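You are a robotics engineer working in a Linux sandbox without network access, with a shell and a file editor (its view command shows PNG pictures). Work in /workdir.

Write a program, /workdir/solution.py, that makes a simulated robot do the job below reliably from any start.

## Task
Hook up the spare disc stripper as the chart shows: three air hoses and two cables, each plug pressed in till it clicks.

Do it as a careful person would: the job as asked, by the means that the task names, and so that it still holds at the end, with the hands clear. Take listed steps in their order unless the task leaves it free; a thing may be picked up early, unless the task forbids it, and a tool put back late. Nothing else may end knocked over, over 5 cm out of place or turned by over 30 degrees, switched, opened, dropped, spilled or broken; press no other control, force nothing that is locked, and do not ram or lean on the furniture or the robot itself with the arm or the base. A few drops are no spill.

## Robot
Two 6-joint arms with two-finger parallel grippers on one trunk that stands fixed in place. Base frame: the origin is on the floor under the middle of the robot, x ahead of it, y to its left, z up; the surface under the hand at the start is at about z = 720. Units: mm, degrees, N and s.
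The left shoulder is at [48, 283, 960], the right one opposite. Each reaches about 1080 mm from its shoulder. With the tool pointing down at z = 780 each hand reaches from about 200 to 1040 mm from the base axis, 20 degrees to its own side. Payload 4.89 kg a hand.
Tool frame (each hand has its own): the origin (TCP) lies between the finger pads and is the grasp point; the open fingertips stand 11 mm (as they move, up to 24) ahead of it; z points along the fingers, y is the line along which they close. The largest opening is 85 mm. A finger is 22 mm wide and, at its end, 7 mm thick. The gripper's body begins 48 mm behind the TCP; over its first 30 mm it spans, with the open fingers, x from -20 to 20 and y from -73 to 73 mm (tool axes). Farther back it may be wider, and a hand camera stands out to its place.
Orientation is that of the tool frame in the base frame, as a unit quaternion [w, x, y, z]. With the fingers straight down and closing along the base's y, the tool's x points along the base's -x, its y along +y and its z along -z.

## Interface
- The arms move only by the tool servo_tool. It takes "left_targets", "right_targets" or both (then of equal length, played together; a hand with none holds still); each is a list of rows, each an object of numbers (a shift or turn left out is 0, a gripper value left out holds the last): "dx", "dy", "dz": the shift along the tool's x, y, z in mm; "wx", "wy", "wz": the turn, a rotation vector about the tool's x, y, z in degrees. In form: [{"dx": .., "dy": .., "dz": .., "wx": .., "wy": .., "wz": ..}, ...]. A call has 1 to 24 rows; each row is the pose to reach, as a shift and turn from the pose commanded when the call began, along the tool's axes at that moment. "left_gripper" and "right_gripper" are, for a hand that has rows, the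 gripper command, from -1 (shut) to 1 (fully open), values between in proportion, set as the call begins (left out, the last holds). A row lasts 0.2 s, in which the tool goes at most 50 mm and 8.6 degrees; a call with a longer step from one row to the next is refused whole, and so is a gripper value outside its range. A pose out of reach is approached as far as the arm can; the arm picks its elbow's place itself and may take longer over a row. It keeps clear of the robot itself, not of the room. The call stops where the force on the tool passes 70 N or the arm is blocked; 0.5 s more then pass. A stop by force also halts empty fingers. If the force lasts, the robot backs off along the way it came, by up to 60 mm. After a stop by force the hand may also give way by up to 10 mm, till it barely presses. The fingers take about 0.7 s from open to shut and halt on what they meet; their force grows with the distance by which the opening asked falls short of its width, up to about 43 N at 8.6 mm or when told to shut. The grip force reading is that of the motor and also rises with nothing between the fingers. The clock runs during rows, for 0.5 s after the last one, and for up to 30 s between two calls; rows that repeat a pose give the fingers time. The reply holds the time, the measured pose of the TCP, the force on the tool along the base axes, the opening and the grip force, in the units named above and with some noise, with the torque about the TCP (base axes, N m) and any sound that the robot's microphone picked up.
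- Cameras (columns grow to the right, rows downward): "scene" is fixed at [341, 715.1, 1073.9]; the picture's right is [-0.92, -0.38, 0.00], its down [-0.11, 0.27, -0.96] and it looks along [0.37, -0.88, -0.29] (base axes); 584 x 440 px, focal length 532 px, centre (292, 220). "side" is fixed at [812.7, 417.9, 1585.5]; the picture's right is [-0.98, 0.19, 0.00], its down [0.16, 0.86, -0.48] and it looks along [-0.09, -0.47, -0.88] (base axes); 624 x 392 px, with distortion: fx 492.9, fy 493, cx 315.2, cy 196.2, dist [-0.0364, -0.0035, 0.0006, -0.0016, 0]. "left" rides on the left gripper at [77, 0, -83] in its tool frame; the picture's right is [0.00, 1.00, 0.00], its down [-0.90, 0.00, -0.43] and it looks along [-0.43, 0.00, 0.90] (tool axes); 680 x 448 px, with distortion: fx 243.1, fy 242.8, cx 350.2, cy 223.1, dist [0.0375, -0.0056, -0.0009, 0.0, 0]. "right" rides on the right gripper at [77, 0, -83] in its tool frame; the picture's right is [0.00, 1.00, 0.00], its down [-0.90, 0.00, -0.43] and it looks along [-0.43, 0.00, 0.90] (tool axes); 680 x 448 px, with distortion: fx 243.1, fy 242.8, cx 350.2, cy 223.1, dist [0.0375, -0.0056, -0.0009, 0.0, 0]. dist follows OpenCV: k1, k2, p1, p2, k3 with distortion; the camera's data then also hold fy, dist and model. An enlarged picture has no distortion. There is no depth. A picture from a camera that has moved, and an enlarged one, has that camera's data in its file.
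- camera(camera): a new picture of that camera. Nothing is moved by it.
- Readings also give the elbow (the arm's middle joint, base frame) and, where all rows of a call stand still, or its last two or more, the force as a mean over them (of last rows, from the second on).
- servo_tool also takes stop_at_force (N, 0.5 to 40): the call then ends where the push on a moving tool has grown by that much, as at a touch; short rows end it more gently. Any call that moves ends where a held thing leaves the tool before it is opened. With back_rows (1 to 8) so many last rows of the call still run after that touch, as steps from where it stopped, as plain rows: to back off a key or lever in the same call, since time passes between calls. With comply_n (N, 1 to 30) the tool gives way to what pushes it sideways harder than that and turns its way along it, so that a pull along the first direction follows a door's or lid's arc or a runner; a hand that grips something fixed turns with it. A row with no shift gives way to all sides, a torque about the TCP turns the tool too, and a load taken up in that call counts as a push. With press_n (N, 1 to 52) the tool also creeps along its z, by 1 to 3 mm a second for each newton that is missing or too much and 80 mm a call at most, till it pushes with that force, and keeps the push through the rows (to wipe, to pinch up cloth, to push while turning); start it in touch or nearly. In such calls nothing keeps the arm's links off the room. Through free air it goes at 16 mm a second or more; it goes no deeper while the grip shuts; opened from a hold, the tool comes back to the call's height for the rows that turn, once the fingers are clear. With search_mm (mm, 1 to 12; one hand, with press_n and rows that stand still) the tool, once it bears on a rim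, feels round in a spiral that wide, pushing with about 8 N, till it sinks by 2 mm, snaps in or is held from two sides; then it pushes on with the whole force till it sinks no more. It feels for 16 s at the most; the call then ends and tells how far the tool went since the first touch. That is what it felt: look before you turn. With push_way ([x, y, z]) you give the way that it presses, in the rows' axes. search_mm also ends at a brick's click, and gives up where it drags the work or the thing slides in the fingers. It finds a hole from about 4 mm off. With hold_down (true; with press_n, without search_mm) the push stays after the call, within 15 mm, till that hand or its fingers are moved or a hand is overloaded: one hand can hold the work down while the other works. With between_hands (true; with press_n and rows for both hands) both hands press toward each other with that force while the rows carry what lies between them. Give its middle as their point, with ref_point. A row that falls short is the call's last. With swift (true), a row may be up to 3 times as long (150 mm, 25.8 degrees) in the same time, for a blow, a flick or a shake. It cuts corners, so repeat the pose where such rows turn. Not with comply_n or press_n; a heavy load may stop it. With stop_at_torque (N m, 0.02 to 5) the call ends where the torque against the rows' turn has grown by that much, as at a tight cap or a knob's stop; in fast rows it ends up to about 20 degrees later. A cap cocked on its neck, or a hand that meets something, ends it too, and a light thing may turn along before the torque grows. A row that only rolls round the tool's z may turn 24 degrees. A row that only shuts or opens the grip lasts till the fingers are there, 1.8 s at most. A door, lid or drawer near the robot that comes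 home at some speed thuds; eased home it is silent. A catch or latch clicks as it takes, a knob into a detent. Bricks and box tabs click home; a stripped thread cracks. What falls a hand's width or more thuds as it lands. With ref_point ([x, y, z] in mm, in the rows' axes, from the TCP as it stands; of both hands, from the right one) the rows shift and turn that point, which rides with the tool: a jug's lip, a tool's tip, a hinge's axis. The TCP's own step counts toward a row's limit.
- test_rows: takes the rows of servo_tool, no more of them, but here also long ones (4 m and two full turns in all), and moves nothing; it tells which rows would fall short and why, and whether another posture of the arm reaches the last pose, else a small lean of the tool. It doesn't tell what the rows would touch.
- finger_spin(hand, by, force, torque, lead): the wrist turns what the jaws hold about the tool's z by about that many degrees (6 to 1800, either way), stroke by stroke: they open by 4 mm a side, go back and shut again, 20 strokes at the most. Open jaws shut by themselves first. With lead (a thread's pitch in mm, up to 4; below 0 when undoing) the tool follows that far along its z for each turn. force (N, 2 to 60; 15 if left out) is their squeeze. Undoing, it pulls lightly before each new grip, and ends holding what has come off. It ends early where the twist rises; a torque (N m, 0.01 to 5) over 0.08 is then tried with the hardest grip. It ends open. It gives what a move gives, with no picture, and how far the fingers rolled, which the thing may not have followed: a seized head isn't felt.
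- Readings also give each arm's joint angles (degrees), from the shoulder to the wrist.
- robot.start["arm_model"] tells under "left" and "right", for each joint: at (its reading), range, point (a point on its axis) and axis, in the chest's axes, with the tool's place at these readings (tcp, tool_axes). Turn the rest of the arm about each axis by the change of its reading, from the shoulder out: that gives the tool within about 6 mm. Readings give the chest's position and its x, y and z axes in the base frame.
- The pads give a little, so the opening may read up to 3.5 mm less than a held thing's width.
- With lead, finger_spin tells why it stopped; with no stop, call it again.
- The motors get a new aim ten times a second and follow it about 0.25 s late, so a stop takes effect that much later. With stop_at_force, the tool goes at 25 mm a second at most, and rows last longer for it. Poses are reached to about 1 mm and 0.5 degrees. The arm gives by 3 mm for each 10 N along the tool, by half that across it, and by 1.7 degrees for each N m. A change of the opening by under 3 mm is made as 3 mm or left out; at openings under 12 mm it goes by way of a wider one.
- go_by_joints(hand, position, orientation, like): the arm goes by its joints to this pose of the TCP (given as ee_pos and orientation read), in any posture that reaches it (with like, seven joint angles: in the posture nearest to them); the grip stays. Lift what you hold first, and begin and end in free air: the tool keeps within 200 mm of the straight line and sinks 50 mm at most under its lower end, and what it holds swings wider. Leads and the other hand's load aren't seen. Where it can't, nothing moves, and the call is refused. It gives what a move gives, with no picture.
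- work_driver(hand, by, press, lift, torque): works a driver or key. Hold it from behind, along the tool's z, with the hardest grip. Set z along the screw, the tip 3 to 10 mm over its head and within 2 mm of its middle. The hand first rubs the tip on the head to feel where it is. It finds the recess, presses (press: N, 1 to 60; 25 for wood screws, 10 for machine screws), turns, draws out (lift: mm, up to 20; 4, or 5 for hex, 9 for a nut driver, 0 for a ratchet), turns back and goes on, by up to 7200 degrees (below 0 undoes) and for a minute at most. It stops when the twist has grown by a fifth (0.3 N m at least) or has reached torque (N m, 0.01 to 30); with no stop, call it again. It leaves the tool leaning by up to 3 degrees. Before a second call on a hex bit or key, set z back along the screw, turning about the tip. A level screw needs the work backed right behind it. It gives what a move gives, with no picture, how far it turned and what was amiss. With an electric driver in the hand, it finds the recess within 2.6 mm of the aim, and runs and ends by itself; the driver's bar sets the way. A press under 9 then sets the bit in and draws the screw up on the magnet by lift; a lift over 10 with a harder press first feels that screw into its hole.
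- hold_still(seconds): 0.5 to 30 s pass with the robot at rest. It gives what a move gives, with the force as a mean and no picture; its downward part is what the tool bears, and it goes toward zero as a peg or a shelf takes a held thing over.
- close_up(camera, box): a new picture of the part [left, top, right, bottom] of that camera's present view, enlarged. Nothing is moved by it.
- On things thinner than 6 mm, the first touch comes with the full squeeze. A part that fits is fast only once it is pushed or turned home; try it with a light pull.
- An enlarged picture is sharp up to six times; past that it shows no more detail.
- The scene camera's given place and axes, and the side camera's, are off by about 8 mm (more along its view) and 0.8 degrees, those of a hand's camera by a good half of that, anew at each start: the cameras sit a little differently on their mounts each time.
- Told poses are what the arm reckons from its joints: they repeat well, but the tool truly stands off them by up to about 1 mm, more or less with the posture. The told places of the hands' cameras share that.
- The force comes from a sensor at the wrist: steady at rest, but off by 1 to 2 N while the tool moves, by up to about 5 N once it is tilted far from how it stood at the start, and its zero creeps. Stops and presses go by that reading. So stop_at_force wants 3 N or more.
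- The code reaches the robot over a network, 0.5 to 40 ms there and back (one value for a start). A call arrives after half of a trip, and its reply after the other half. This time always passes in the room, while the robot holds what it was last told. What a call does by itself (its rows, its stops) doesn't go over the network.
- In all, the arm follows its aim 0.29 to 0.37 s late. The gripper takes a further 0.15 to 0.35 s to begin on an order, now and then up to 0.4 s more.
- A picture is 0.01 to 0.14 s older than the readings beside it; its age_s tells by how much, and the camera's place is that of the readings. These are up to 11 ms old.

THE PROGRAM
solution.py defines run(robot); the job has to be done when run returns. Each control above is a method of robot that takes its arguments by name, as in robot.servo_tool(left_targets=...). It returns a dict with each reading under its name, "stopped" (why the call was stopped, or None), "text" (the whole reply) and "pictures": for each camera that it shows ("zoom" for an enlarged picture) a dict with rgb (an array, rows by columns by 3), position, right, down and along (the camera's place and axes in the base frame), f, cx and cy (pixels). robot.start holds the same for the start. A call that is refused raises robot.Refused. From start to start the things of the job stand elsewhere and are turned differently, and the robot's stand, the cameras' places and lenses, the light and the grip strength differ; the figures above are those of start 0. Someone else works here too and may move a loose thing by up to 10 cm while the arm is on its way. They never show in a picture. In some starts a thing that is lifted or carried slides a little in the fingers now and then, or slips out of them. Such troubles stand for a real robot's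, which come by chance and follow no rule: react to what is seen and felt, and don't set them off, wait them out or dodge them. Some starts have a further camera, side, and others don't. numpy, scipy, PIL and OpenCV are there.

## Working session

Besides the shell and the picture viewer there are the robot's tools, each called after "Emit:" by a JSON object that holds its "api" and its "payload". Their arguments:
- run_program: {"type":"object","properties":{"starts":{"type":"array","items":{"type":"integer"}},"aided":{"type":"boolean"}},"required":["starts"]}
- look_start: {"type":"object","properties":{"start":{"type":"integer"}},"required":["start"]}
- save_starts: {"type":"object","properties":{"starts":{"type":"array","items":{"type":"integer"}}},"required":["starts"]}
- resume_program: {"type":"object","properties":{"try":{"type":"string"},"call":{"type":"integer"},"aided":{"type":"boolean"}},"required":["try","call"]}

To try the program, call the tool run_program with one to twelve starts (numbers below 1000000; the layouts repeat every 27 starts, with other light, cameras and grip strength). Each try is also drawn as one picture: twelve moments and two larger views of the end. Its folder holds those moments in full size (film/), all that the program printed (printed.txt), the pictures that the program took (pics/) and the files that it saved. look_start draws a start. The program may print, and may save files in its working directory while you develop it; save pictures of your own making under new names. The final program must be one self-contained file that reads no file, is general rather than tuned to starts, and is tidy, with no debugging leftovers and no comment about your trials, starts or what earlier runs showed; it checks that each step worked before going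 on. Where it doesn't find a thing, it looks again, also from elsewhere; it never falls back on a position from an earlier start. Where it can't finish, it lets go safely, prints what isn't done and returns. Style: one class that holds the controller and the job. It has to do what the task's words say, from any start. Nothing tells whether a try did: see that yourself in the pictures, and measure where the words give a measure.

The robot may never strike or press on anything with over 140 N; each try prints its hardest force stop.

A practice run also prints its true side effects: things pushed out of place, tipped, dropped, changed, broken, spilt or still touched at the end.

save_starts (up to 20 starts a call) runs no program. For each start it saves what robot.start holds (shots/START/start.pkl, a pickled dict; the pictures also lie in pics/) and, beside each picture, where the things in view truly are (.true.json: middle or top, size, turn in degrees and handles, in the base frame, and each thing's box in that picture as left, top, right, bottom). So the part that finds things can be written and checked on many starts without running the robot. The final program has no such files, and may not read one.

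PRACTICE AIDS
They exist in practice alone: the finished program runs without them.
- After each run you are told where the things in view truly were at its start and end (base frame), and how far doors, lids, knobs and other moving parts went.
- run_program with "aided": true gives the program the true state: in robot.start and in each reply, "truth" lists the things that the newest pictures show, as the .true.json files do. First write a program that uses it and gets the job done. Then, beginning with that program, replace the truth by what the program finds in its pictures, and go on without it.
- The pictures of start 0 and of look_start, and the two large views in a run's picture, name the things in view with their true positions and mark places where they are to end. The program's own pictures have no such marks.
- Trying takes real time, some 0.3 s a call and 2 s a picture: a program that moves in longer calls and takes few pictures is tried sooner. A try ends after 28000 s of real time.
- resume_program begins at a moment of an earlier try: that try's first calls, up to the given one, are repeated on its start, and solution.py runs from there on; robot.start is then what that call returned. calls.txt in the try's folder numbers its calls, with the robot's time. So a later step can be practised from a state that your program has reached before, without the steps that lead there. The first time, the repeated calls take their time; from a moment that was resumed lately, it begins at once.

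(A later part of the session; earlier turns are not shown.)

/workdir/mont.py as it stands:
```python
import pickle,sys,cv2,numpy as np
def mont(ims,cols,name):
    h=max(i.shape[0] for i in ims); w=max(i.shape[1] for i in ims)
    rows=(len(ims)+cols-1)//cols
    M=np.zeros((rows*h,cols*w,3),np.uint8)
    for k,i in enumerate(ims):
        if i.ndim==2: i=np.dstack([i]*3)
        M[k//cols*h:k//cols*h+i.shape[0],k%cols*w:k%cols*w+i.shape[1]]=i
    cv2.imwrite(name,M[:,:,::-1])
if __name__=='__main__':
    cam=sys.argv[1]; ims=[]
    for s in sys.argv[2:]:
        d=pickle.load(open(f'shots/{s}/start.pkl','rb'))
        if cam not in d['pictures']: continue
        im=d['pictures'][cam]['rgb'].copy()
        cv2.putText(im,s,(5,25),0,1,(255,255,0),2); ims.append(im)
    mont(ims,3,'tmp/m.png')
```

Emit:
{"api": "run_program", "payload": {"starts": [0], "aided": true}}

```text
start 0: the program ran to its end; ended at 13 s after 20 calls; force stops 0; side effects: none; picture: runs/003_start0/film.png
truly, at the start (base frame, mm): blue hose middle [590.0, 83.0, 723.0]; blue hose plug middle [598.0, 253.0, 728.0], turned -3.0 degrees; blue hose plug middle [580.0, -87.0, 728.0], turned 177.0 degrees; red hose middle [821.0, -77.0, 723.0]; red hose plug middle [800.0, 107.0, 728.0], turned 5.0 degrees; red hose plug middle [839.0, -260.0, 728.0], turned -175.0 degrees; green hose middle [881.0, 7.0, 727.0]; green hose plug middle [896.0, 172.0, 728.0], turned 164.0 degrees; green hose plug middle [968.0, -23.0, 728.0], turned 137.0 degrees; grey cable middle [827.0, -146.0, 728.0]; grey cable plug middle [880.0, 42.0, 728.0], turned 163.0 degrees; grey cable plug middle [800.0, -339.0, 728.0], turned -6.0 degrees; yellow cable middle [927.0, -6.0, 723.0];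 yellow cable plug middle [944.0, 148.0, 728.0], turned 176.0 degrees; yellow cable plug middle [909.0, -160.0, 728.0], turned -166.0 degrees
truly, at the end (base frame, mm): blue hose middle [590.0, 83.0, 723.0]; blue hose plug middle [598.0, 253.0, 728.0], turned -3.0 degrees; blue hose plug middle [580.0, -87.0, 728.0], turned 177.0 degrees; red hose middle [821.0, -77.0, 723.0]; red hose plug middle [800.0, 107.0, 728.0], turned 5.0 degrees; red hose plug middle [839.0, -260.0, 728.0], turned -175.0 degrees; green hose middle [881.0, 7.0, 727.0]; green hose plug middle [896.0, 172.0, 728.0], turned 164.0 degrees; green hose plug middle [968.0, -23.0, 728.0], turned 137.0 degrees; grey cable middle [827.0, -146.0, 728.0]; grey cable plug middle [880.0, 42.0, 728.0], turned 163.0 degrees; grey cable plug middle [800.0, -339.0, 728.0], turned -6.0 degrees; yellow cable middle [927.0, -6.0, 723.0]; yellow cable plug middle [944.0, 148.0, 728.0], turned 176.0 degrees; yellow cable plug middle [909.0, -160.0, 728.0], turned -166.0 degrees; hook-up chart middle [1081.0, -34.0, 853.0], turned -89.0 degrees
 938.4]), 'right': array([0.0049, 1.    , 0.0025]), 'down': array([ 1.0e+00, -4.9e-03,  1.0e-04]), 'along': array([ 1.0e-04,  2.5e-03, -1.0e+00]), 'f': 989.0, 'cx': -620.2, 'cy': 252.3, 'age_s': 0.039, 'rgb': (449, 680, 3)}
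move left [ 720 -150  850] -> [719.6, -69.5, 843.1] None 6.8 1.16 []
zoom [0, 160, 170, 272] 0.61 {'position': array([685.6, -69.1, 951.7]), 'right': array([-2.9e-03,  1.0e+00, -2.0e-04]), 'down': array([1.    , 0.0029, 0.0018]), 'along': array([ 1.8e-03, -2.0e-04, -1.0e+00]), 'f': 992.7, 'cx': 1362.8, 'cy': 252.3, 'age_s': 0.038, 'rgb': (449, 680, 3)}
zoom [170, 160, 340, 272] 0.51 {'position': array([685.6, -69.1, 951.7]), 'right': array([-2.9e-03,  1.0e+00, -2.0e-04]), 'down': array([1.    , 0.0029, 0.0018]), 'along': array([ 1.8e-03, -2.0e-04, -1.0e+00]), 'f': 975.8, 'cx': 715.5, 'cy': 252.7, 'age_s': 0.035, 'rgb': (449, 680, 3)}
zoom [340, 160, 510, 272] 0.51 {'position': array([685.6, -69.1, 951.7]), 'right': array([-2.9e-03,  1.0e+00, -2.0e-04]), 'down': array([1.    , 0.0029, 0.0018]), 'along': array([ 1.8e-03, -2.0e-04, -1.0e+00]), 'f': 975.8, 'cx': 44.4, 'cy': 252.7, 'age_s': 0.045, 'rgb': (449, 680, 3)}
zoom [510, 160, 680, 272] 0.58 {'position': array([685.6, -69.1, 951.7]), 'right': array([-2.9e-03,  1.0e+00, -2.0e-04]), 'down': array([1.    , 0.0029, 0.0018]), 'along': array([ 1.8e-03, -2.0e-04, -1.0e+00]), 'f': 989.0, 'cx': -620.2, 'cy': 252.3, 'age_s': 0.032, 'rgb': (449, 680, 3)}
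move left [632 253 790] -> [633.2, 252.6, 790.0] None 10.2 1.38 []
zoom [265, 167, 435, 279] 0.6 {'position': array([599.1, 253.4, 898.5]), 'right': array([-0.0028,  1.    ,  0.0012]), 'down': array([1.0e+00, 2.7e-03, 9.0e-04]), 'along': array([ 9.0e-04,  1.2e-03, -1.0e+00]), 'f': 975.2, 'cx': 340.7, 'cy': 224.8, 'age_s': 0.043, 'rgb': (449, 680, 3)}
move left [914  42 790] -> [816.4, 112.5, 788.9] None 12.3 1.0 []
zoom [265, 167, 435, 279] 0.72 {'position': array([782. , 113.3, 897.3]), 'right': array([ 5.8e-03,  1.0e+00, -5.0e-04]), 'down': array([ 1.    , -0.0058,  0.0053]), 'along': array([ 5.3e-03, -5.0e-04, -1.0e+00]), 'f': 975.2, 'cx': 340.7, 'cy': 224.8, 'age_s': 0.019, 'rgb': (449, 680, 3)}
move left [834 107 790] -> [816.8, 112.0, 789.1] None 13.1 0.44 []
zoom [265, 167, 435, 279] 0.54 {'position': array([782.2, 112.9, 897.6]), 'right': array([ 0.0051,  1.    , -0.0012]), 'down': array([ 0.9999, -0.0051,  0.0081]), 'along': array([ 0.0081, -0.0012, -1.    ]), 'f': 975.2, 'cx': 340.7, 'cy': 224.8, 'age_s': 0.041, 'rgb': (449, 680, 3)}
```

```bash
cd /workdir; ls -R runs/003_start0; cat runs/003_start0/calls.txt; head -c 9000 runs/003_start0/printed.txt | cut -c1-700
```

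```text
runs/003_start0:
calls.txt
film
film.png
pics
printed.txt
solution.py

runs/003_start0/film:
00_0s.png
01_0s.png
02_7s.png
03_7s.png
04_7s.png
05_7s.png
06_12s.png
07_12s.png
08_12s.png
09_12s.png
10_13s.png
11_13s.png

runs/003_start0/pics:
000_left.json
000_left.png
000_right.json
000_right.png
000_scene.json
000_scene.png
000_side.json
000_side.png
002_left.json
002_left.png
004_left.json
004_left.png
005_zoom.json
005_zoom.png
006_zoom.json
006_zoom.png
007_zoom.json
007_zoom.png
008_zoom.json
008_zoom.png
011_left.json
011_left.png
012_zoom.json
012_zoom.png
013_zoom.json
013_zoom.png
014_zoom.json
014_zoom.png
015_zoom.json
015_zoom.png
017_zoom.json
017_zoom.png
020_zoom.json
020_zoom.png
022_zoom.json
022_zoom.png
1 2.5 s servo_tool
2 2.5 s camera
3 4.3 s servo_tool
4 4.3 s camera
5 4.3 s close_up
6 4.3 s close_up
7 4.3 s close_up
8 4.3 s close_up
9 6.8 s servo_tool
10 6.8 s camera
11 6.8 s close_up
12 6.8 s close_up
13 6.8 s close_up
14 6.9 s close_up
15 10.2 s servo_tool
16 10.2 s close_up
17 12.3 s servo_tool
18 12.3 s close_up
19 13.1 s servo_tool
20 13.1 s close_up
/workdir/runs/003_start0 ['.link', 'solution.py', 'printed.txt', 'pics'] ['Refused', '__class__', '__delattr__', '__dict__', '__dir__', '__doc__', '__eq__', '__firstlineno__', '__format__', '__ge__', '__getattr__', '__getattribute__', '__getstate__', '__gt__', '__hash__', '__init__', '__init_subclass__', '__le__', '__lt__', '__module__', '__ne__', '__new__', '__reduce__', '__reduce_ex__', '__repr__', '__setattr__', '__sizeof__', '__static_attributes__', '__str__', '__subclasshook__', '__weakref__', '_answer', '_n', 'start']
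[{'name': 'blue hose', 'centre': [590.0, 83.0, 723.0], 'corners': [[582.0, -61.0, 728.0], [582.0, -61.0, 728.0], [597.0, 227.0, 728.0], [597.0, 227.0, 728.0]], 'top_z': 728.0}, {'name': 'blue hose plug', 'centre': [598.0, 253.0, 728.0], 'size': [16.0, 16.0, 44.0], 'yaw': -3.0, 'tilt': 90, 'foot_top_z': [720.0, 736.0]}, {'name': 'blue hose plug', 'centre': [580.0, -87.0, 728.0], 'size': [16.0, 16.0, 44.0], 'yaw': 177.0, 'tilt': 90, 'foot_top_z': [720.0, 736.0]}, {'name': 'red hose', 'centre': [821.0, -77.0, 723.0], 'corners': [[837.0, -234.0, 728.0], [837.0, -234.0, 728.0], [803.0, 81.0, 728.0], [803.0, 81.0, 728.0]], 'top_z': 728.0}, {'name': 'red hose plug', 'centre': [800.0, 107.0, 728.0],
move left [700 100 900] -> [699.7, 101.5, 900.7] None 2.5 0.95 []
t: 2.5
left_ee_pos: [699.7, 101.5, 900.7]
left_orientation: [-0.221, -0.002, 0.975, 0.0]
left_wrist_force: [-0.7, 0.8, -0.3]
left_moment: [-0.1, -0.13, 0.07]
left_opening: 85.1
left_finger_force: 0.1
left_joint angles: [13.6, 49.4, 0.0, 51.8, 76.3, 84.1, 12.6]
left_elbow: [372.0, 336.8, 1236.9]
right_ee_pos: [611.4, -367.5, 1032.9]
right_orientation: [0.001, 0.0, 1.0, -0.002]
right_wrist_force: [0.4, -0.3, -0.7]
right_moment: [0.05, 0.08, 0.0]
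right_opening: 85.1
right_finger_force: 0.0
right_joint angles: [-8.5, 8.1, 0.0, 97.6, 105.8, 90.2, -8.5]
right_elbow: [119.9, -422.0, 1381.1]
left joints allow a turn about the tool's z of: [180.0, -160.0]
chest position: [0.2, 0.0, 960.0]
chest axes: [[1.0, 0.0, 0.0], [0.0, 1.0, 0.0], [0.0, 0.0, 1.0]]
taken
move left [720 100 830] -> [719.8, 99.2, 829.8] None 4.3 0.75 []
zoom [0, 160, 170, 272] 0.63 {'position': array([686. ,  99.9, 938.4]), 'right': array([0.0049, 1.    , 0.0025]), 'down': array([ 1.0e+00, -4.9e-03,  1.0e-04]), 'along': array([ 1.0e-04,  2.5e-03, -1.0e+00]), 'f': 992.7, 'cx': 1362.8, 'cy': 252.3, 'age_s': 0.033, 'rgb': (449, 680, 3)}
zoom [170, 160, 340, 272] 0.53 {'position': array([686. ,  99.9, 938.4]), 'right': array([0.0049, 1.    , 0.0025]), 'down': array([ 1.0e+00, -4.9e-03,  1.0e-04]), 'along': array([ 1.0e-04,  2.5e-03, -1.0e+00]), 'f': 975.8, 'cx': 715.5, 'cy': 252.7, 'age_s': 0.043, 'rgb': (449, 680, 3)}
zoom [340, 160, 510, 272] 0.57 {'position': array([686. ,  99.9, 938.4]), 'right': array([0.0049, 1.    , 0.0025]), 'down': array([ 1.0e+00, -4.9e-03,  1.0e-04]), 'along': array([ 1.0e-04,  2.5e-03, -1.0e+00]), 'f': 975.8, 'cx': 44.4, 'cy': 252.7, 'age_s': 0.019, 'rgb': (449, 680, 3)}
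zoom [510, 160, 680, 272] 0.54 {'position': array([686. ,  99.9, 938.4]), 'right': array([0.0049, 1.    , 0.0025]), 'down': array([ 1.0e+00, -4.9e-03,  1.0e-04]), 'along': array([ 1.0e-04,  2.5e-03, -1.0e+00]), 'f': 989.0, 'cx': -620.2, 'cy': 252.3, 'age_s': 0.039, 'rgb': (449, 680, 3)}
move left [ 720 -150  850] -> [719.6, -69.5, 843.1] None 6.8 1.16 []
zoom [0, 160, 170, 272] 0.61 {'position': array([685.6, -69.1, 951.7]), 'right': array([-2.9e-03,  1.0e+00, -2.0e-04]), 'down': array([1.    , 0.0029, 0.0018]), 'along': array([ 1.8e-03, -2.0e-04, -1.0e+00]), 'f': 992.7, 'cx': 1362.8, 'cy': 252.3, 'age_s': 0.038, 'rgb': (449, 680, 3)}
zoom [170, 160, 340, 272] 0.51 {'position': array([685.6, -69.1, 951.7]), 'right': array([-2.9e-03,  1.0e+00, -2.0e-04]), 'down': array([1.    , 0.0029, 0.0018]), 'along': array([ 1.8e-03, -2.0e-04, -1.0e+00]), 'f': 975.8, 'cx': 715.5, 'cy': 252.7, 'age_s': 0.035, 'rgb': (449, 680, 3)}
zoom [340, 160, 510, 272] 0.51 {'position': array([685.6, -69.1, 951.7]), 'right': array([-2.9e-03,  1.0e+00, -2.0e-04]), 'down': array([1.    , 0.0029, 0.0018]), 'along': array([ 1.8e-03, -2.0e-04, -1.0e+00]), 'f': 975.8, 'cx': 44.4, 'cy': 252.7, 'age_s': 0.045, 'rgb': (449, 680, 3)}
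zoom [510, 160, 680, 272] 0.58 {'position': array([685.6, -69.1, 951.7]), 'right': array([-2.9e-03,  1.0e+00, -2.0e-04]), 'down': array([1.    , 0.0029, 0.0018]), 'along': array([ 1.8e-03, -2.0e-04, -1.0e+00]), 'f': 989.0, 'cx': -620.2, 'cy': 252.3, 'age_s': 0.032, 'rgb': (449, 680, 3)}
move left [632 253 790] -> [633.2, 252.6, 790.0] None 10.2 1.38 []
zoom [265, 167, 435, 279] 0.6 {'position': array([599.1, 253.4, 898.5]), 'right': array([-0.0028,  1.    ,  0.0012]), 'down': array([1.0e+00, 2.7e-03, 9.0e-04]), 'along': array([ 9.0e-04,  1.2e-03, -1.0e+00]), 'f': 975.2, 'cx': 340.7, 'cy': 224.8, 'age_s': 0.043, 'rgb': (449, 680, 3)}
move left [914  42 790] -> [816.4, 112.5, 788.9] None 12.3 1.0 []
zoom [265, 167, 435, 279] 0.72 {'position': array([782. , 113.3, 897.3]), 'right': array([ 5.8e-03,  1.0e+00, -5.0e-04]), 'down': array([ 1.    , -0.0058,  0.0053]), 'along': array([ 5.3e-03, -5.0e-04, -1.0e+00]), 'f': 975.2, 'cx': 340.7, 'cy': 224.8, 'age_s': 0.019, 'rgb': (449, 680, 3)}
move left [834 107 790] -> [816.8, 112.0, 789.1] None 13.1 0.44 []
zoom [265, 167, 435, 279] 0.54 {'position': array([782.2, 112.9, 897.6]), 'right': array([ 0.0051,  1.    , -0.0012]), 'down': array([ 0.9999, -0.0051,  0.0081]), 'along': array([ 0.0081, -0.0012, -1.    ]), 'f': 975.2, 'cx': 340.7, 'cy': 224.8, 'age_s': 0.041, 'rgb': (449, 680, 3)}
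```

View /workdir/runs/003_start0/film.png

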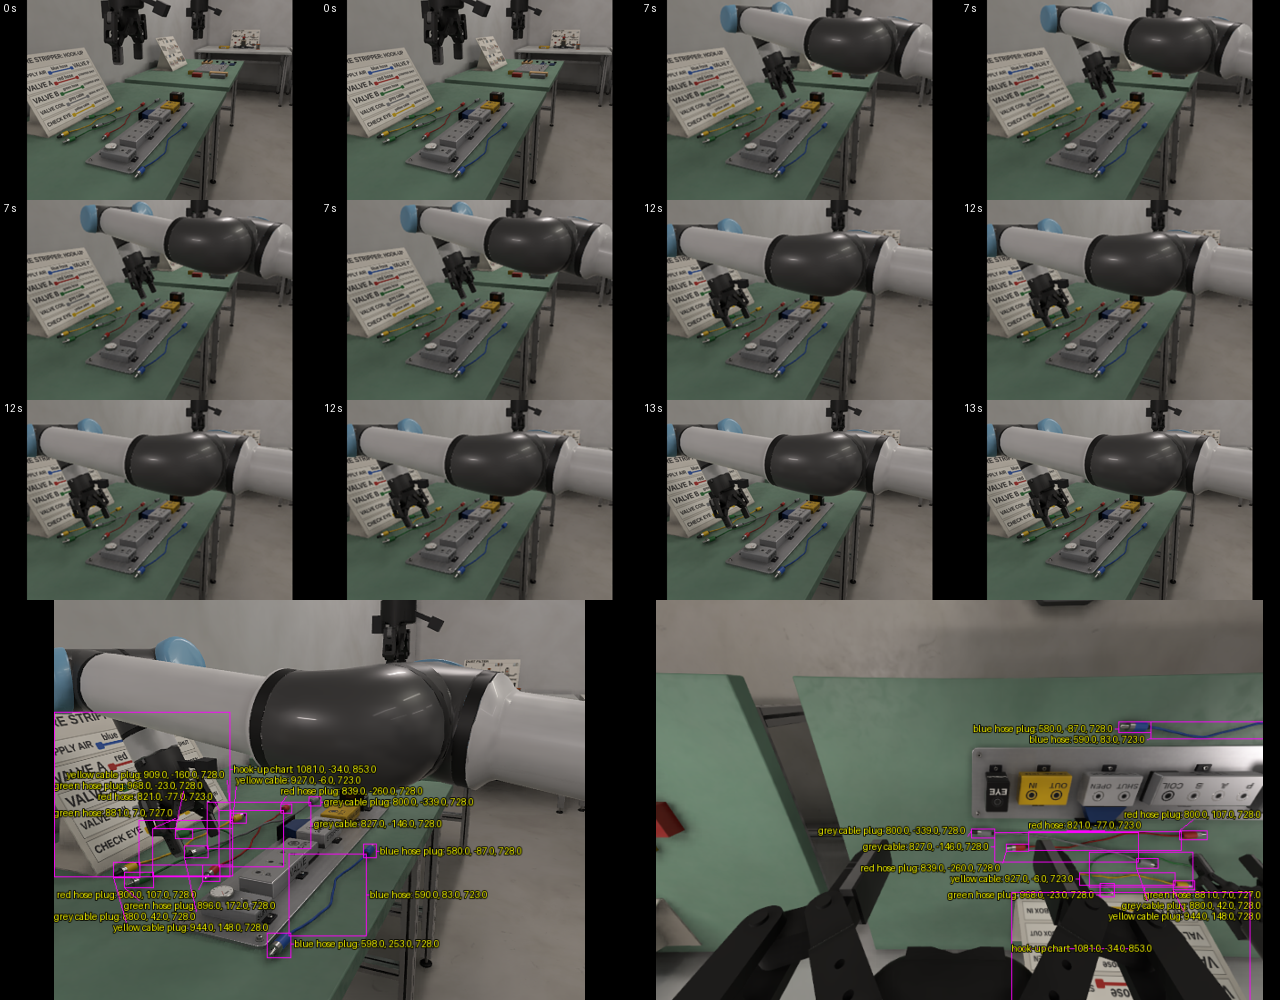

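```bash
cd /workdir; cat > mm.py <<'E'
import sys,cv2,numpy as np,os
from mont import mont
cols=int(sys.argv[1]); sc=float(sys.argv[2]); ims=[]
for f in sys.argv[3:]:
    im=cv2.imread(f)[:,:,::-1].copy()
    if sc!=1: im=cv2.resize(im,None,fx=sc,fy=sc,interpolation=cv2.INTER_AREA if sc<1 else cv2.INTER_CUBIC)
    cv2.putText(im,os.path.basename(f)[:-4],(3,14),0,.5,(255,255,0),1); ims.append(im)
mont(ims,cols,'/workdir/tmp/m.png')
E
cd runs/003_start0/pics; PYTHONPATH=/workdir python3 /workdir/mm.py 3 1 004_left.png 006_zoom.png 007_zoom.png 012_zoom.png 013_zoom.png 014_zoom.png 017_zoom.png 020_zoom.png 011_left.png
```

```text
Traceback (most recent call last):
  File "/workdir/mm.py", line 1, in <module>
    import sys,cv2,numpy as np,os
ModuleNotFoundError: No module named 'cv2'
```

View /workdir/tmp/m.png

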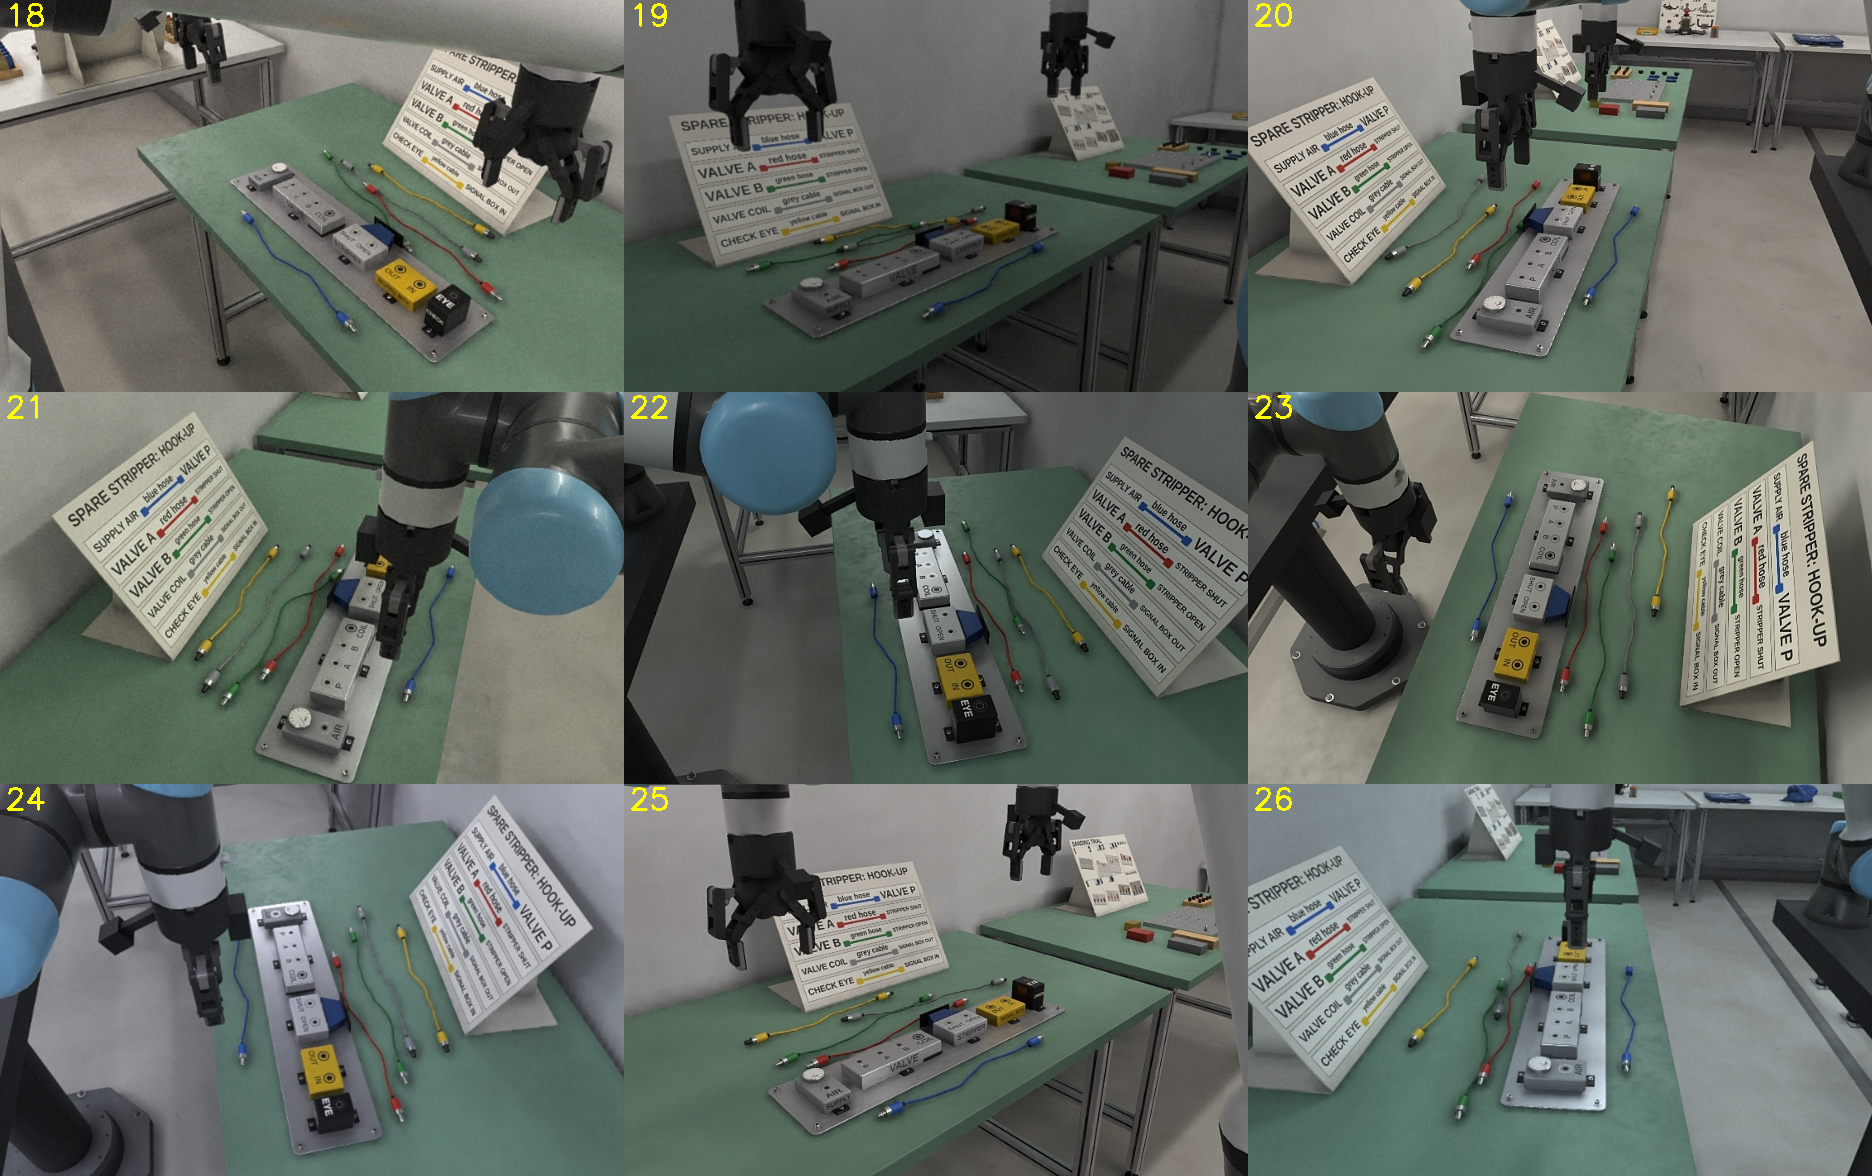

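```bash
cd /workdir/runs/003_start0/pics; rm /workdir/tmp/m.png; python3 /workdir/mm.py 3 1 004_left.png 006_zoom.png 007_zoom.png 012_zoom.png 013_zoom.png 014_zoom.png 017_zoom.png 020_zoom.png 011_left.png
```

```text
(no output)
```

View /workdir/tmp/m.png

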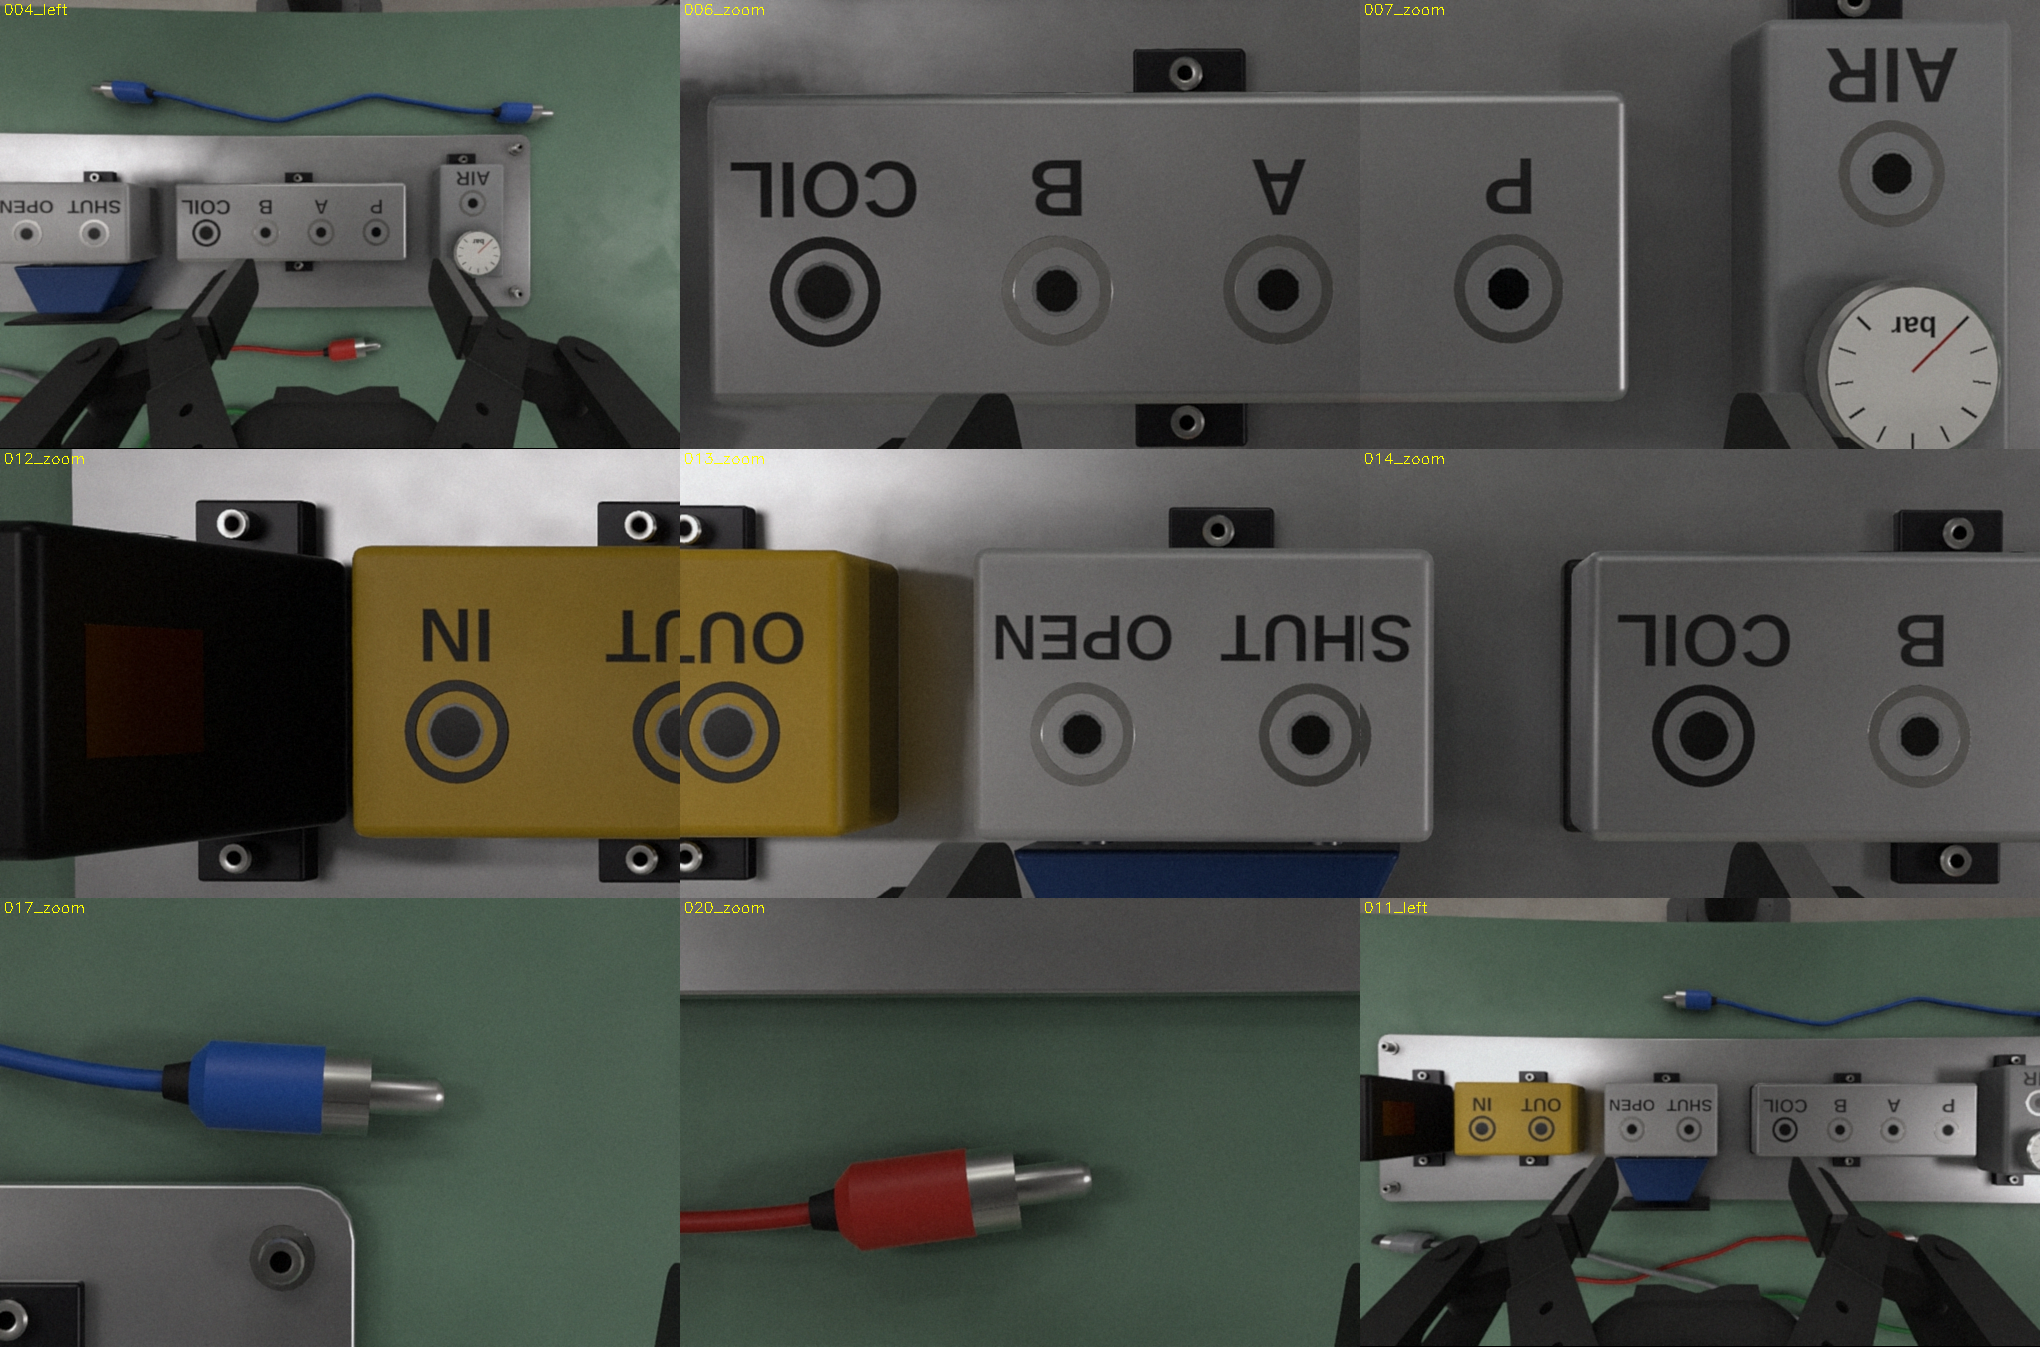

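```bash
cd /workdir; cat > kin.py <<'E'
import time, pickle, os
import numpy as np, cv2
from scipy.spatial.transform import Rotation as Rot
UP=np.array([0,0,1.])
def unit(v): v=np.asarray(v,float); return v/np.linalg.norm(v)
def quat(q): return Rot.from_quat([q[1],q[2],q[3],q[0]]).as_matrix()
def rv(v): return Rot.from_rotvec(np.radians(v)).as_matrix()
DOWN=np.array([[-1.,0,0],[0,1,0],[0,0,-1]])
def ik(h,p,R):
    m=np.array([1,1 if h=='left' else -1,1.])
    z=R[:,2]*m; x=R[:,0]*m
    W=(np.array(p)*m-242*z)-[60,420,960]
    r2=W[0]**2+W[1]**2-134**2
    if r2<=0: return None
    az=np.arctan2(W[1],W[0])+np.arctan2(134,np.sqrt(r2))
    f=np.array([np.cos(az),np.sin(az),0]); n=np.array([-np.sin(az),np.cos(az),0])
    a=np.cross(z,n); s=np.linalg.norm(a); a/=s
    q6=np.arctan2(s,-z@n)
    u=np.sqrt(r2)-100*(a@f); v=W[2]-100*a[2]
    c=(u*u+v*v-425**2-392**2)/(2*425*392)
    if abs(c)>1: return None
    q4=np.arccos(c); q2=np.arctan2(u,v)-np.arctan2(392*np.sin(q4),425+392*c)
    q5=q2+q4+np.arctan2(a[2],a@f)
    q7=np.arctan2(np.cross(-a,x)@(-z),-a@x)
    q=np.degrees([-az,q2,q4,q5,q6,q7])
    return q
class B:
    def __init__(s,robot):
        s.r=robot; s.last=robot.start; s.n=0; s.pics=[]
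    def pose(s,h): return np.array(s.last[h+'_ee_pos'],float), quat(s.last[h+'_orientation'])
    def move(s,h,p=None,R=None,grip=None,step=40,ang=8,hold=1,**kw):
        while True:
            p0,R0=s.pose(h)
            if R is None: R=R0
            if p is None: p=p0
            d=R0.T@(np.array(p)-p0); w=np.degrees(Rot.from_matrix(R0.T@R).as_rotvec())
            n=int(max(1,np.ceil(np.linalg.norm(d)/step),np.ceil(np.linalg.norm(w)/ang)))
            rows=[dict(zip(('dx','dy','dz','wx','wy','wz'),map(float,np.r_[d,w]*min(1,(i+1)/n)))) for i in range(min(n+hold,24))]
            a={h+'_targets':rows}
            if grip is not None: a[h+'_gripper']=grip/42.5-1
            t=time.time()
            s.last=r=s.r.servo_tool(**a,**kw)
            extra=[l for l in r['text'].split('\n') if not l.startswith(('left_','right_','chest','t:','left joints','right joints'))]
            print('move',h,np.round(p,1),'->',r[h+'_ee_pos'],'F',r[h+'_wrist_force'],'op',r[h+'_opening'],r[h+'_finger_force'],r['stopped'],r['t'],round(time.time()-t,2),extra)
            if n<=24 or r['stopped']: return r
    def keep(s,h,p):
        p=dict(p); p['hand']=h
        if h in('left','right'): p['tool']=s.pose(h); p['opening']=s.last[h+'_opening']
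        s.pics.append(p); return p
    def zoom(s,h,box):
        return s.keep(h,s.r.close_up(camera=h,box=[int(b) for b in box])['pictures']['zoom'])
    def pic(s,h):
        r=s.r.camera(camera=h); s.truth=r.get('truth')
        return s.keep(h,r['pictures'][h])
    def save(s): pickle.dump(s.pics,open('pics.pkl','wb'))
E
python3 - <<'E'
from kin import *
for s in (0,1,2):
    d=pickle.load(open(f'shots/{s}/start.pkl','rb'))
    for h in ('left','right'):
        print(np.round(ik(h,d[h+'_ee_pos'],quat(d[h+'_orientation'])),1),d[h+'_joint angles'])
print(ik('left',[699.7, 101.5, 900.7],quat([-0.221, -0.002, 0.975, 0.0])),[13.6, 49.4, 0.0, 51.8, 76.3, 84.1, 12.6])
E
cat kin.py > solution.py; cat >> solution.py <<'E'
def run(robot):
    b=B(robot)
    for h,sg,o in (('left',1,'right'),('right',-1,'left')):
        b.move(o,[500,-sg*550,1000],DOWN)
        for y,yaw,tilt,roll,x,z in [(0,0,0,0,680,1000),(120*sg,0,0,0,700,880),(-100*sg,0,0,0,700,900),(0,70*sg,0,0,690,900),(0,-70*sg,0,0,690,900),(50*sg,0,-35,0,620,860),(0,0,0,25*sg,700,900),(200*sg,0,15,0,740,880),(100*sg,130*sg,0,0,660,900)]:
            R=rv([0,0,yaw])@DOWN@rv([0,tilt,0])@rv([roll,0,0])
            print(ik(h,[x,y,z],R))
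            r=b.move(h,[x,y,z],R,hold=2); print(r[h+'_joint angles'])
            b.pic(h)
    b.move('right',[500,-550,1000],DOWN)
    # gripper portraits
    b.move('left',[520,250,950],rv([0,0,20])@DOWN,grip=16)
    b.pic('scene'); b.pic('left')
    b.move('left',[520,250,950],rv([0,0,-70])@DOWN,grip=16)
    b.pic('scene')
    b.move('left',None,grip=30,hold=3)
    b.pic('scene'); b.pic('left')
    b.move('left',None,grip=0,hold=3)
    b.pic('scene'); b.pic('left')
    b.save()
E
```

```text
[  5.1  13.6  93.8 107.6  89.9   5. ] [5.1, 13.6, 0.0, 93.8, 107.5, 89.9, 5.0]
[ -8.5   8.1  97.5 105.7  90.2  -8.5] [-8.5, 8.1, 0.0, 97.6, 105.8, 90.2, -8.5]
[  8.9  14.5  87.6 102.1  90.    8.8] [8.9, 14.5, 0.0, 87.7, 102.2, 90.0, 8.9]
[  5.8  -2.5 105.9 103.5  90.    6. ] [5.8, -2.5, 0.0, 106.0, 103.5, 90.0, 5.9]
[-5.3 17.  82.  99.  90.  -5.3] [-5.4, 17.0, 0.0, 82.1, 99.1, 90.0, -5.4]
[  6.2  18.3  82.  100.3  90.    6.3] [6.2, 18.3, 0.0, 82.0, 100.3, 90.0, 6.3]
[13.62908926 49.40407024 51.68619114 76.18970014 84.11912226 12.56465695] [13.6, 49.4, 0.0, 51.8, 76.3, 84.1, 12.6]
```

Emit:
{"api": "run_program", "payload": {"starts": [0], "aided": true}}

```text
start 0: the program ran to its end; ended at 73 s after 50 calls; force stops 0; side effects: none; picture: runs/004_start0/film.png
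truly, at the start (base frame, mm): blue hose middle [590.0, 83.0, 723.0]; blue hose plug middle [598.0, 253.0, 728.0], turned -3.0 degrees; blue hose plug middle [580.0, -87.0, 728.0], turned 177.0 degrees; red hose middle [821.0, -77.0, 723.0]; red hose plug middle [800.0, 107.0, 728.0], turned 5.0 degrees; red hose plug middle [839.0, -260.0, 728.0], turned -175.0 degrees; green hose middle [881.0, 7.0, 727.0]; green hose plug middle [896.0, 172.0, 728.0], turned 164.0 degrees; green hose plug middle [968.0, -23.0, 728.0], turned 137.0 degrees; grey cable middle [827.0, -146.0, 728.0]; grey cable plug middle [880.0, 42.0, 728.0], turned 163.0 degrees; grey cable plug middle [800.0, -339.0, 728.0], turned -6.0 degrees; yellow cable middle [927.0, -6.0, 723.0]; yellow cable plug middle [944.0, 148.0, 728.0], turned 176.0 degrees; yellow cable plug middle [909.0, -160.0, 728.0], turned -166.0 degrees
truly, at the end (base frame, mm): blue hose middle [590.0, 83.0, 723.0]; blue hose plug middle [598.0, 253.0, 728.0], turned -3.0 degrees; blue hose plug middle [580.0, -87.0, 728.0], turned 177.0 degrees; red hose middle [821.0, -77.0, 723.0]; red hose plug middle [800.0, 107.0, 728.0], turned 5.0 degrees; red hose plug middle [839.0, -260.0, 728.0], turned -175.0 degrees; green hose middle [881.0, 7.0, 727.0]; green hose plug middle [896.0, 172.0, 728.0], turned 164.0 degrees; green hose plug middle [968.0, -23.0, 728.0], turned 137.0 degrees; grey cable middle [827.0, -146.0, 728.0]; grey cable plug middle [880.0, 42.0, 728.0], turned 163.0 degrees; grey cable plug middle [800.0, -339.0, 728.0], turned -6.0 degrees; yellow cable middle [927.0, -6.0, 723.0]; yellow cable plug middle [944.0, 148.0, 728.0], turned 176.0 degrees; yellow cable plug middle [909.0, -160.0, 728.0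], turned -166.0 degrees
 0.2 None 31.9 1.81 []
[23.8066083  35.98179029 63.10542598 99.08721627 90.         23.8066083 ]
move right [ 680    0 1000] -> [680.3, -0.4, 1002.7] F [0.1, 0.3, -0.4] op 85.1 0.1 None 35.9 1.58 []
[23.8, 35.8, 0.0, 63.0, 99.0, 90.0, 23.9]
[ 14.18653327  35.62899384  82.27333765 117.90233149  90.
  14.18653327]
move right [ 700 -120  880] -> [700.1, -119.8, 879.8] F [0.5, -0.2, -0.3] op 85.1 0.1 None 37.9 0.77 []
[14.1, 35.6, 0.0, 82.3, 117.9, 89.8, 14.2]
[ 29.74188952  51.13510373  51.34053581 102.47563954  90.
  29.74188952]
move right [700 100 900] -> [699.7, 100.1, 899.3] F [-0.6, 0.0, -0.1] op 85.1 0.1 None 40.1 0.9 []
[29.7, 51.1, 0.0, 51.5, 102.7, 89.8, 29.7]
[ 23.49641086  40.96863031  69.78482314 110.75345345  90.
  93.49641086]
move right [690   0 900] -> [690.0, -0.0, 901.1] F [0.7, 0.6, -0.3] op 85.1 0.1 None 42.9 1.35 []
[23.6, 40.8, 0.0, 69.9, 110.9, 90.2, 93.2]
[ 23.49641086  40.96863031  69.78482314 110.75345345  90.
 -46.50358914]
move right [690   0 900] -> [690.0, 0.4, 899.2] F [0.5, -0.6, -0.8] op 85.1 0.1 None 47.5 1.78 []
[23.5, 41.0, 0.0, 69.7, 110.7, 89.9, -46.2]
[ 27.46927235  32.07264519 111.31924502 175.24312669 105.34171468
  23.06747491]
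move right [620 -50 860] -> [619.6, -50.5, 861.0] F [-1.2, -0.2, -0.5] op 85.1 0.0 None 50.5 1.21 []
[27.4, 31.9, 0.0, 111.4, 175.1, 105.2, 22.6]
[ 15.59293627  37.64140846  81.29190498 126.07773548  65.97946102
  17.11475149]
move right [700   0 900] -> [700.9, -0.5, 900.0] F [0.0, 0.1, -0.4] op 85.1 0.0 None 52.6 0.99 []
[15.6, 37.7, 0.0, 81.2, 126.1, 66.0, 17.1]
[ 6.53884981 43.98244415 64.81801037 93.8936742  88.31104786  6.31787693]
move right [ 740 -200  880] -> [739.2, -200.0, 880.0] F [0.9, 0.1, -0.1] op 85.1 0.0 None 54.8 0.85 []
[6.5, 43.9, 0.0, 65.0, 93.9, 88.3, 6.4]
[ 16.70746744  31.08871105  86.5681574  117.65686845  90.
 146.70746744]
move right [ 660 -100  900] -> [660.0, -100.4, 899.8] F [0.4, -0.2, -0.8] op 85.1 0.2 None 59.2 1.79 []
[16.7, 31.1, 0.0, 86.5, 117.5, 90.1, 146.9]
move right [ 500 -550 1000] -> [501.5, -550.4, 999.4] F [0.6, 0.0, -0.5] op 85.1 0.0 None 63.4 1.65 []
move left [520 250 950] -> [520.1, 249.8, 951.5] F [0.0, 0.1, -0.6] op 16.3 0.0 None 65.8 0.91 []
move left [520 250 950] -> [520.4, 249.7, 949.3] F [0.3, -0.5, -0.1] op 16.3 0.1 None 69.0 1.2 []
move left [520.4 249.7 949.3] -> [520.4, 249.7, 949.3] F [0.2, -0.7, 0.0] op 30.4 0.0 None 70.8 0.69 []
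move left [520.4 249.7 949.3] -> [520.4, 249.7, 949.3] F [-0.1, -0.3, 0.1] op 0.0 35.1 None 72.8 0.77 []
```

```bash
cd /workdir; python3 - <<'E'
import pickle,cv2
from mont import mont
P=pickle.load(open('runs/004_start0/pics.pkl','rb'))
mont([cv2.resize(p['rgb'],None,fx=.7,fy=.7,interpolation=cv2.INTER_AREA) for p in P[:9]+P[18:]],4,'tmp/m.png')
E
```

```text
(no output)
```

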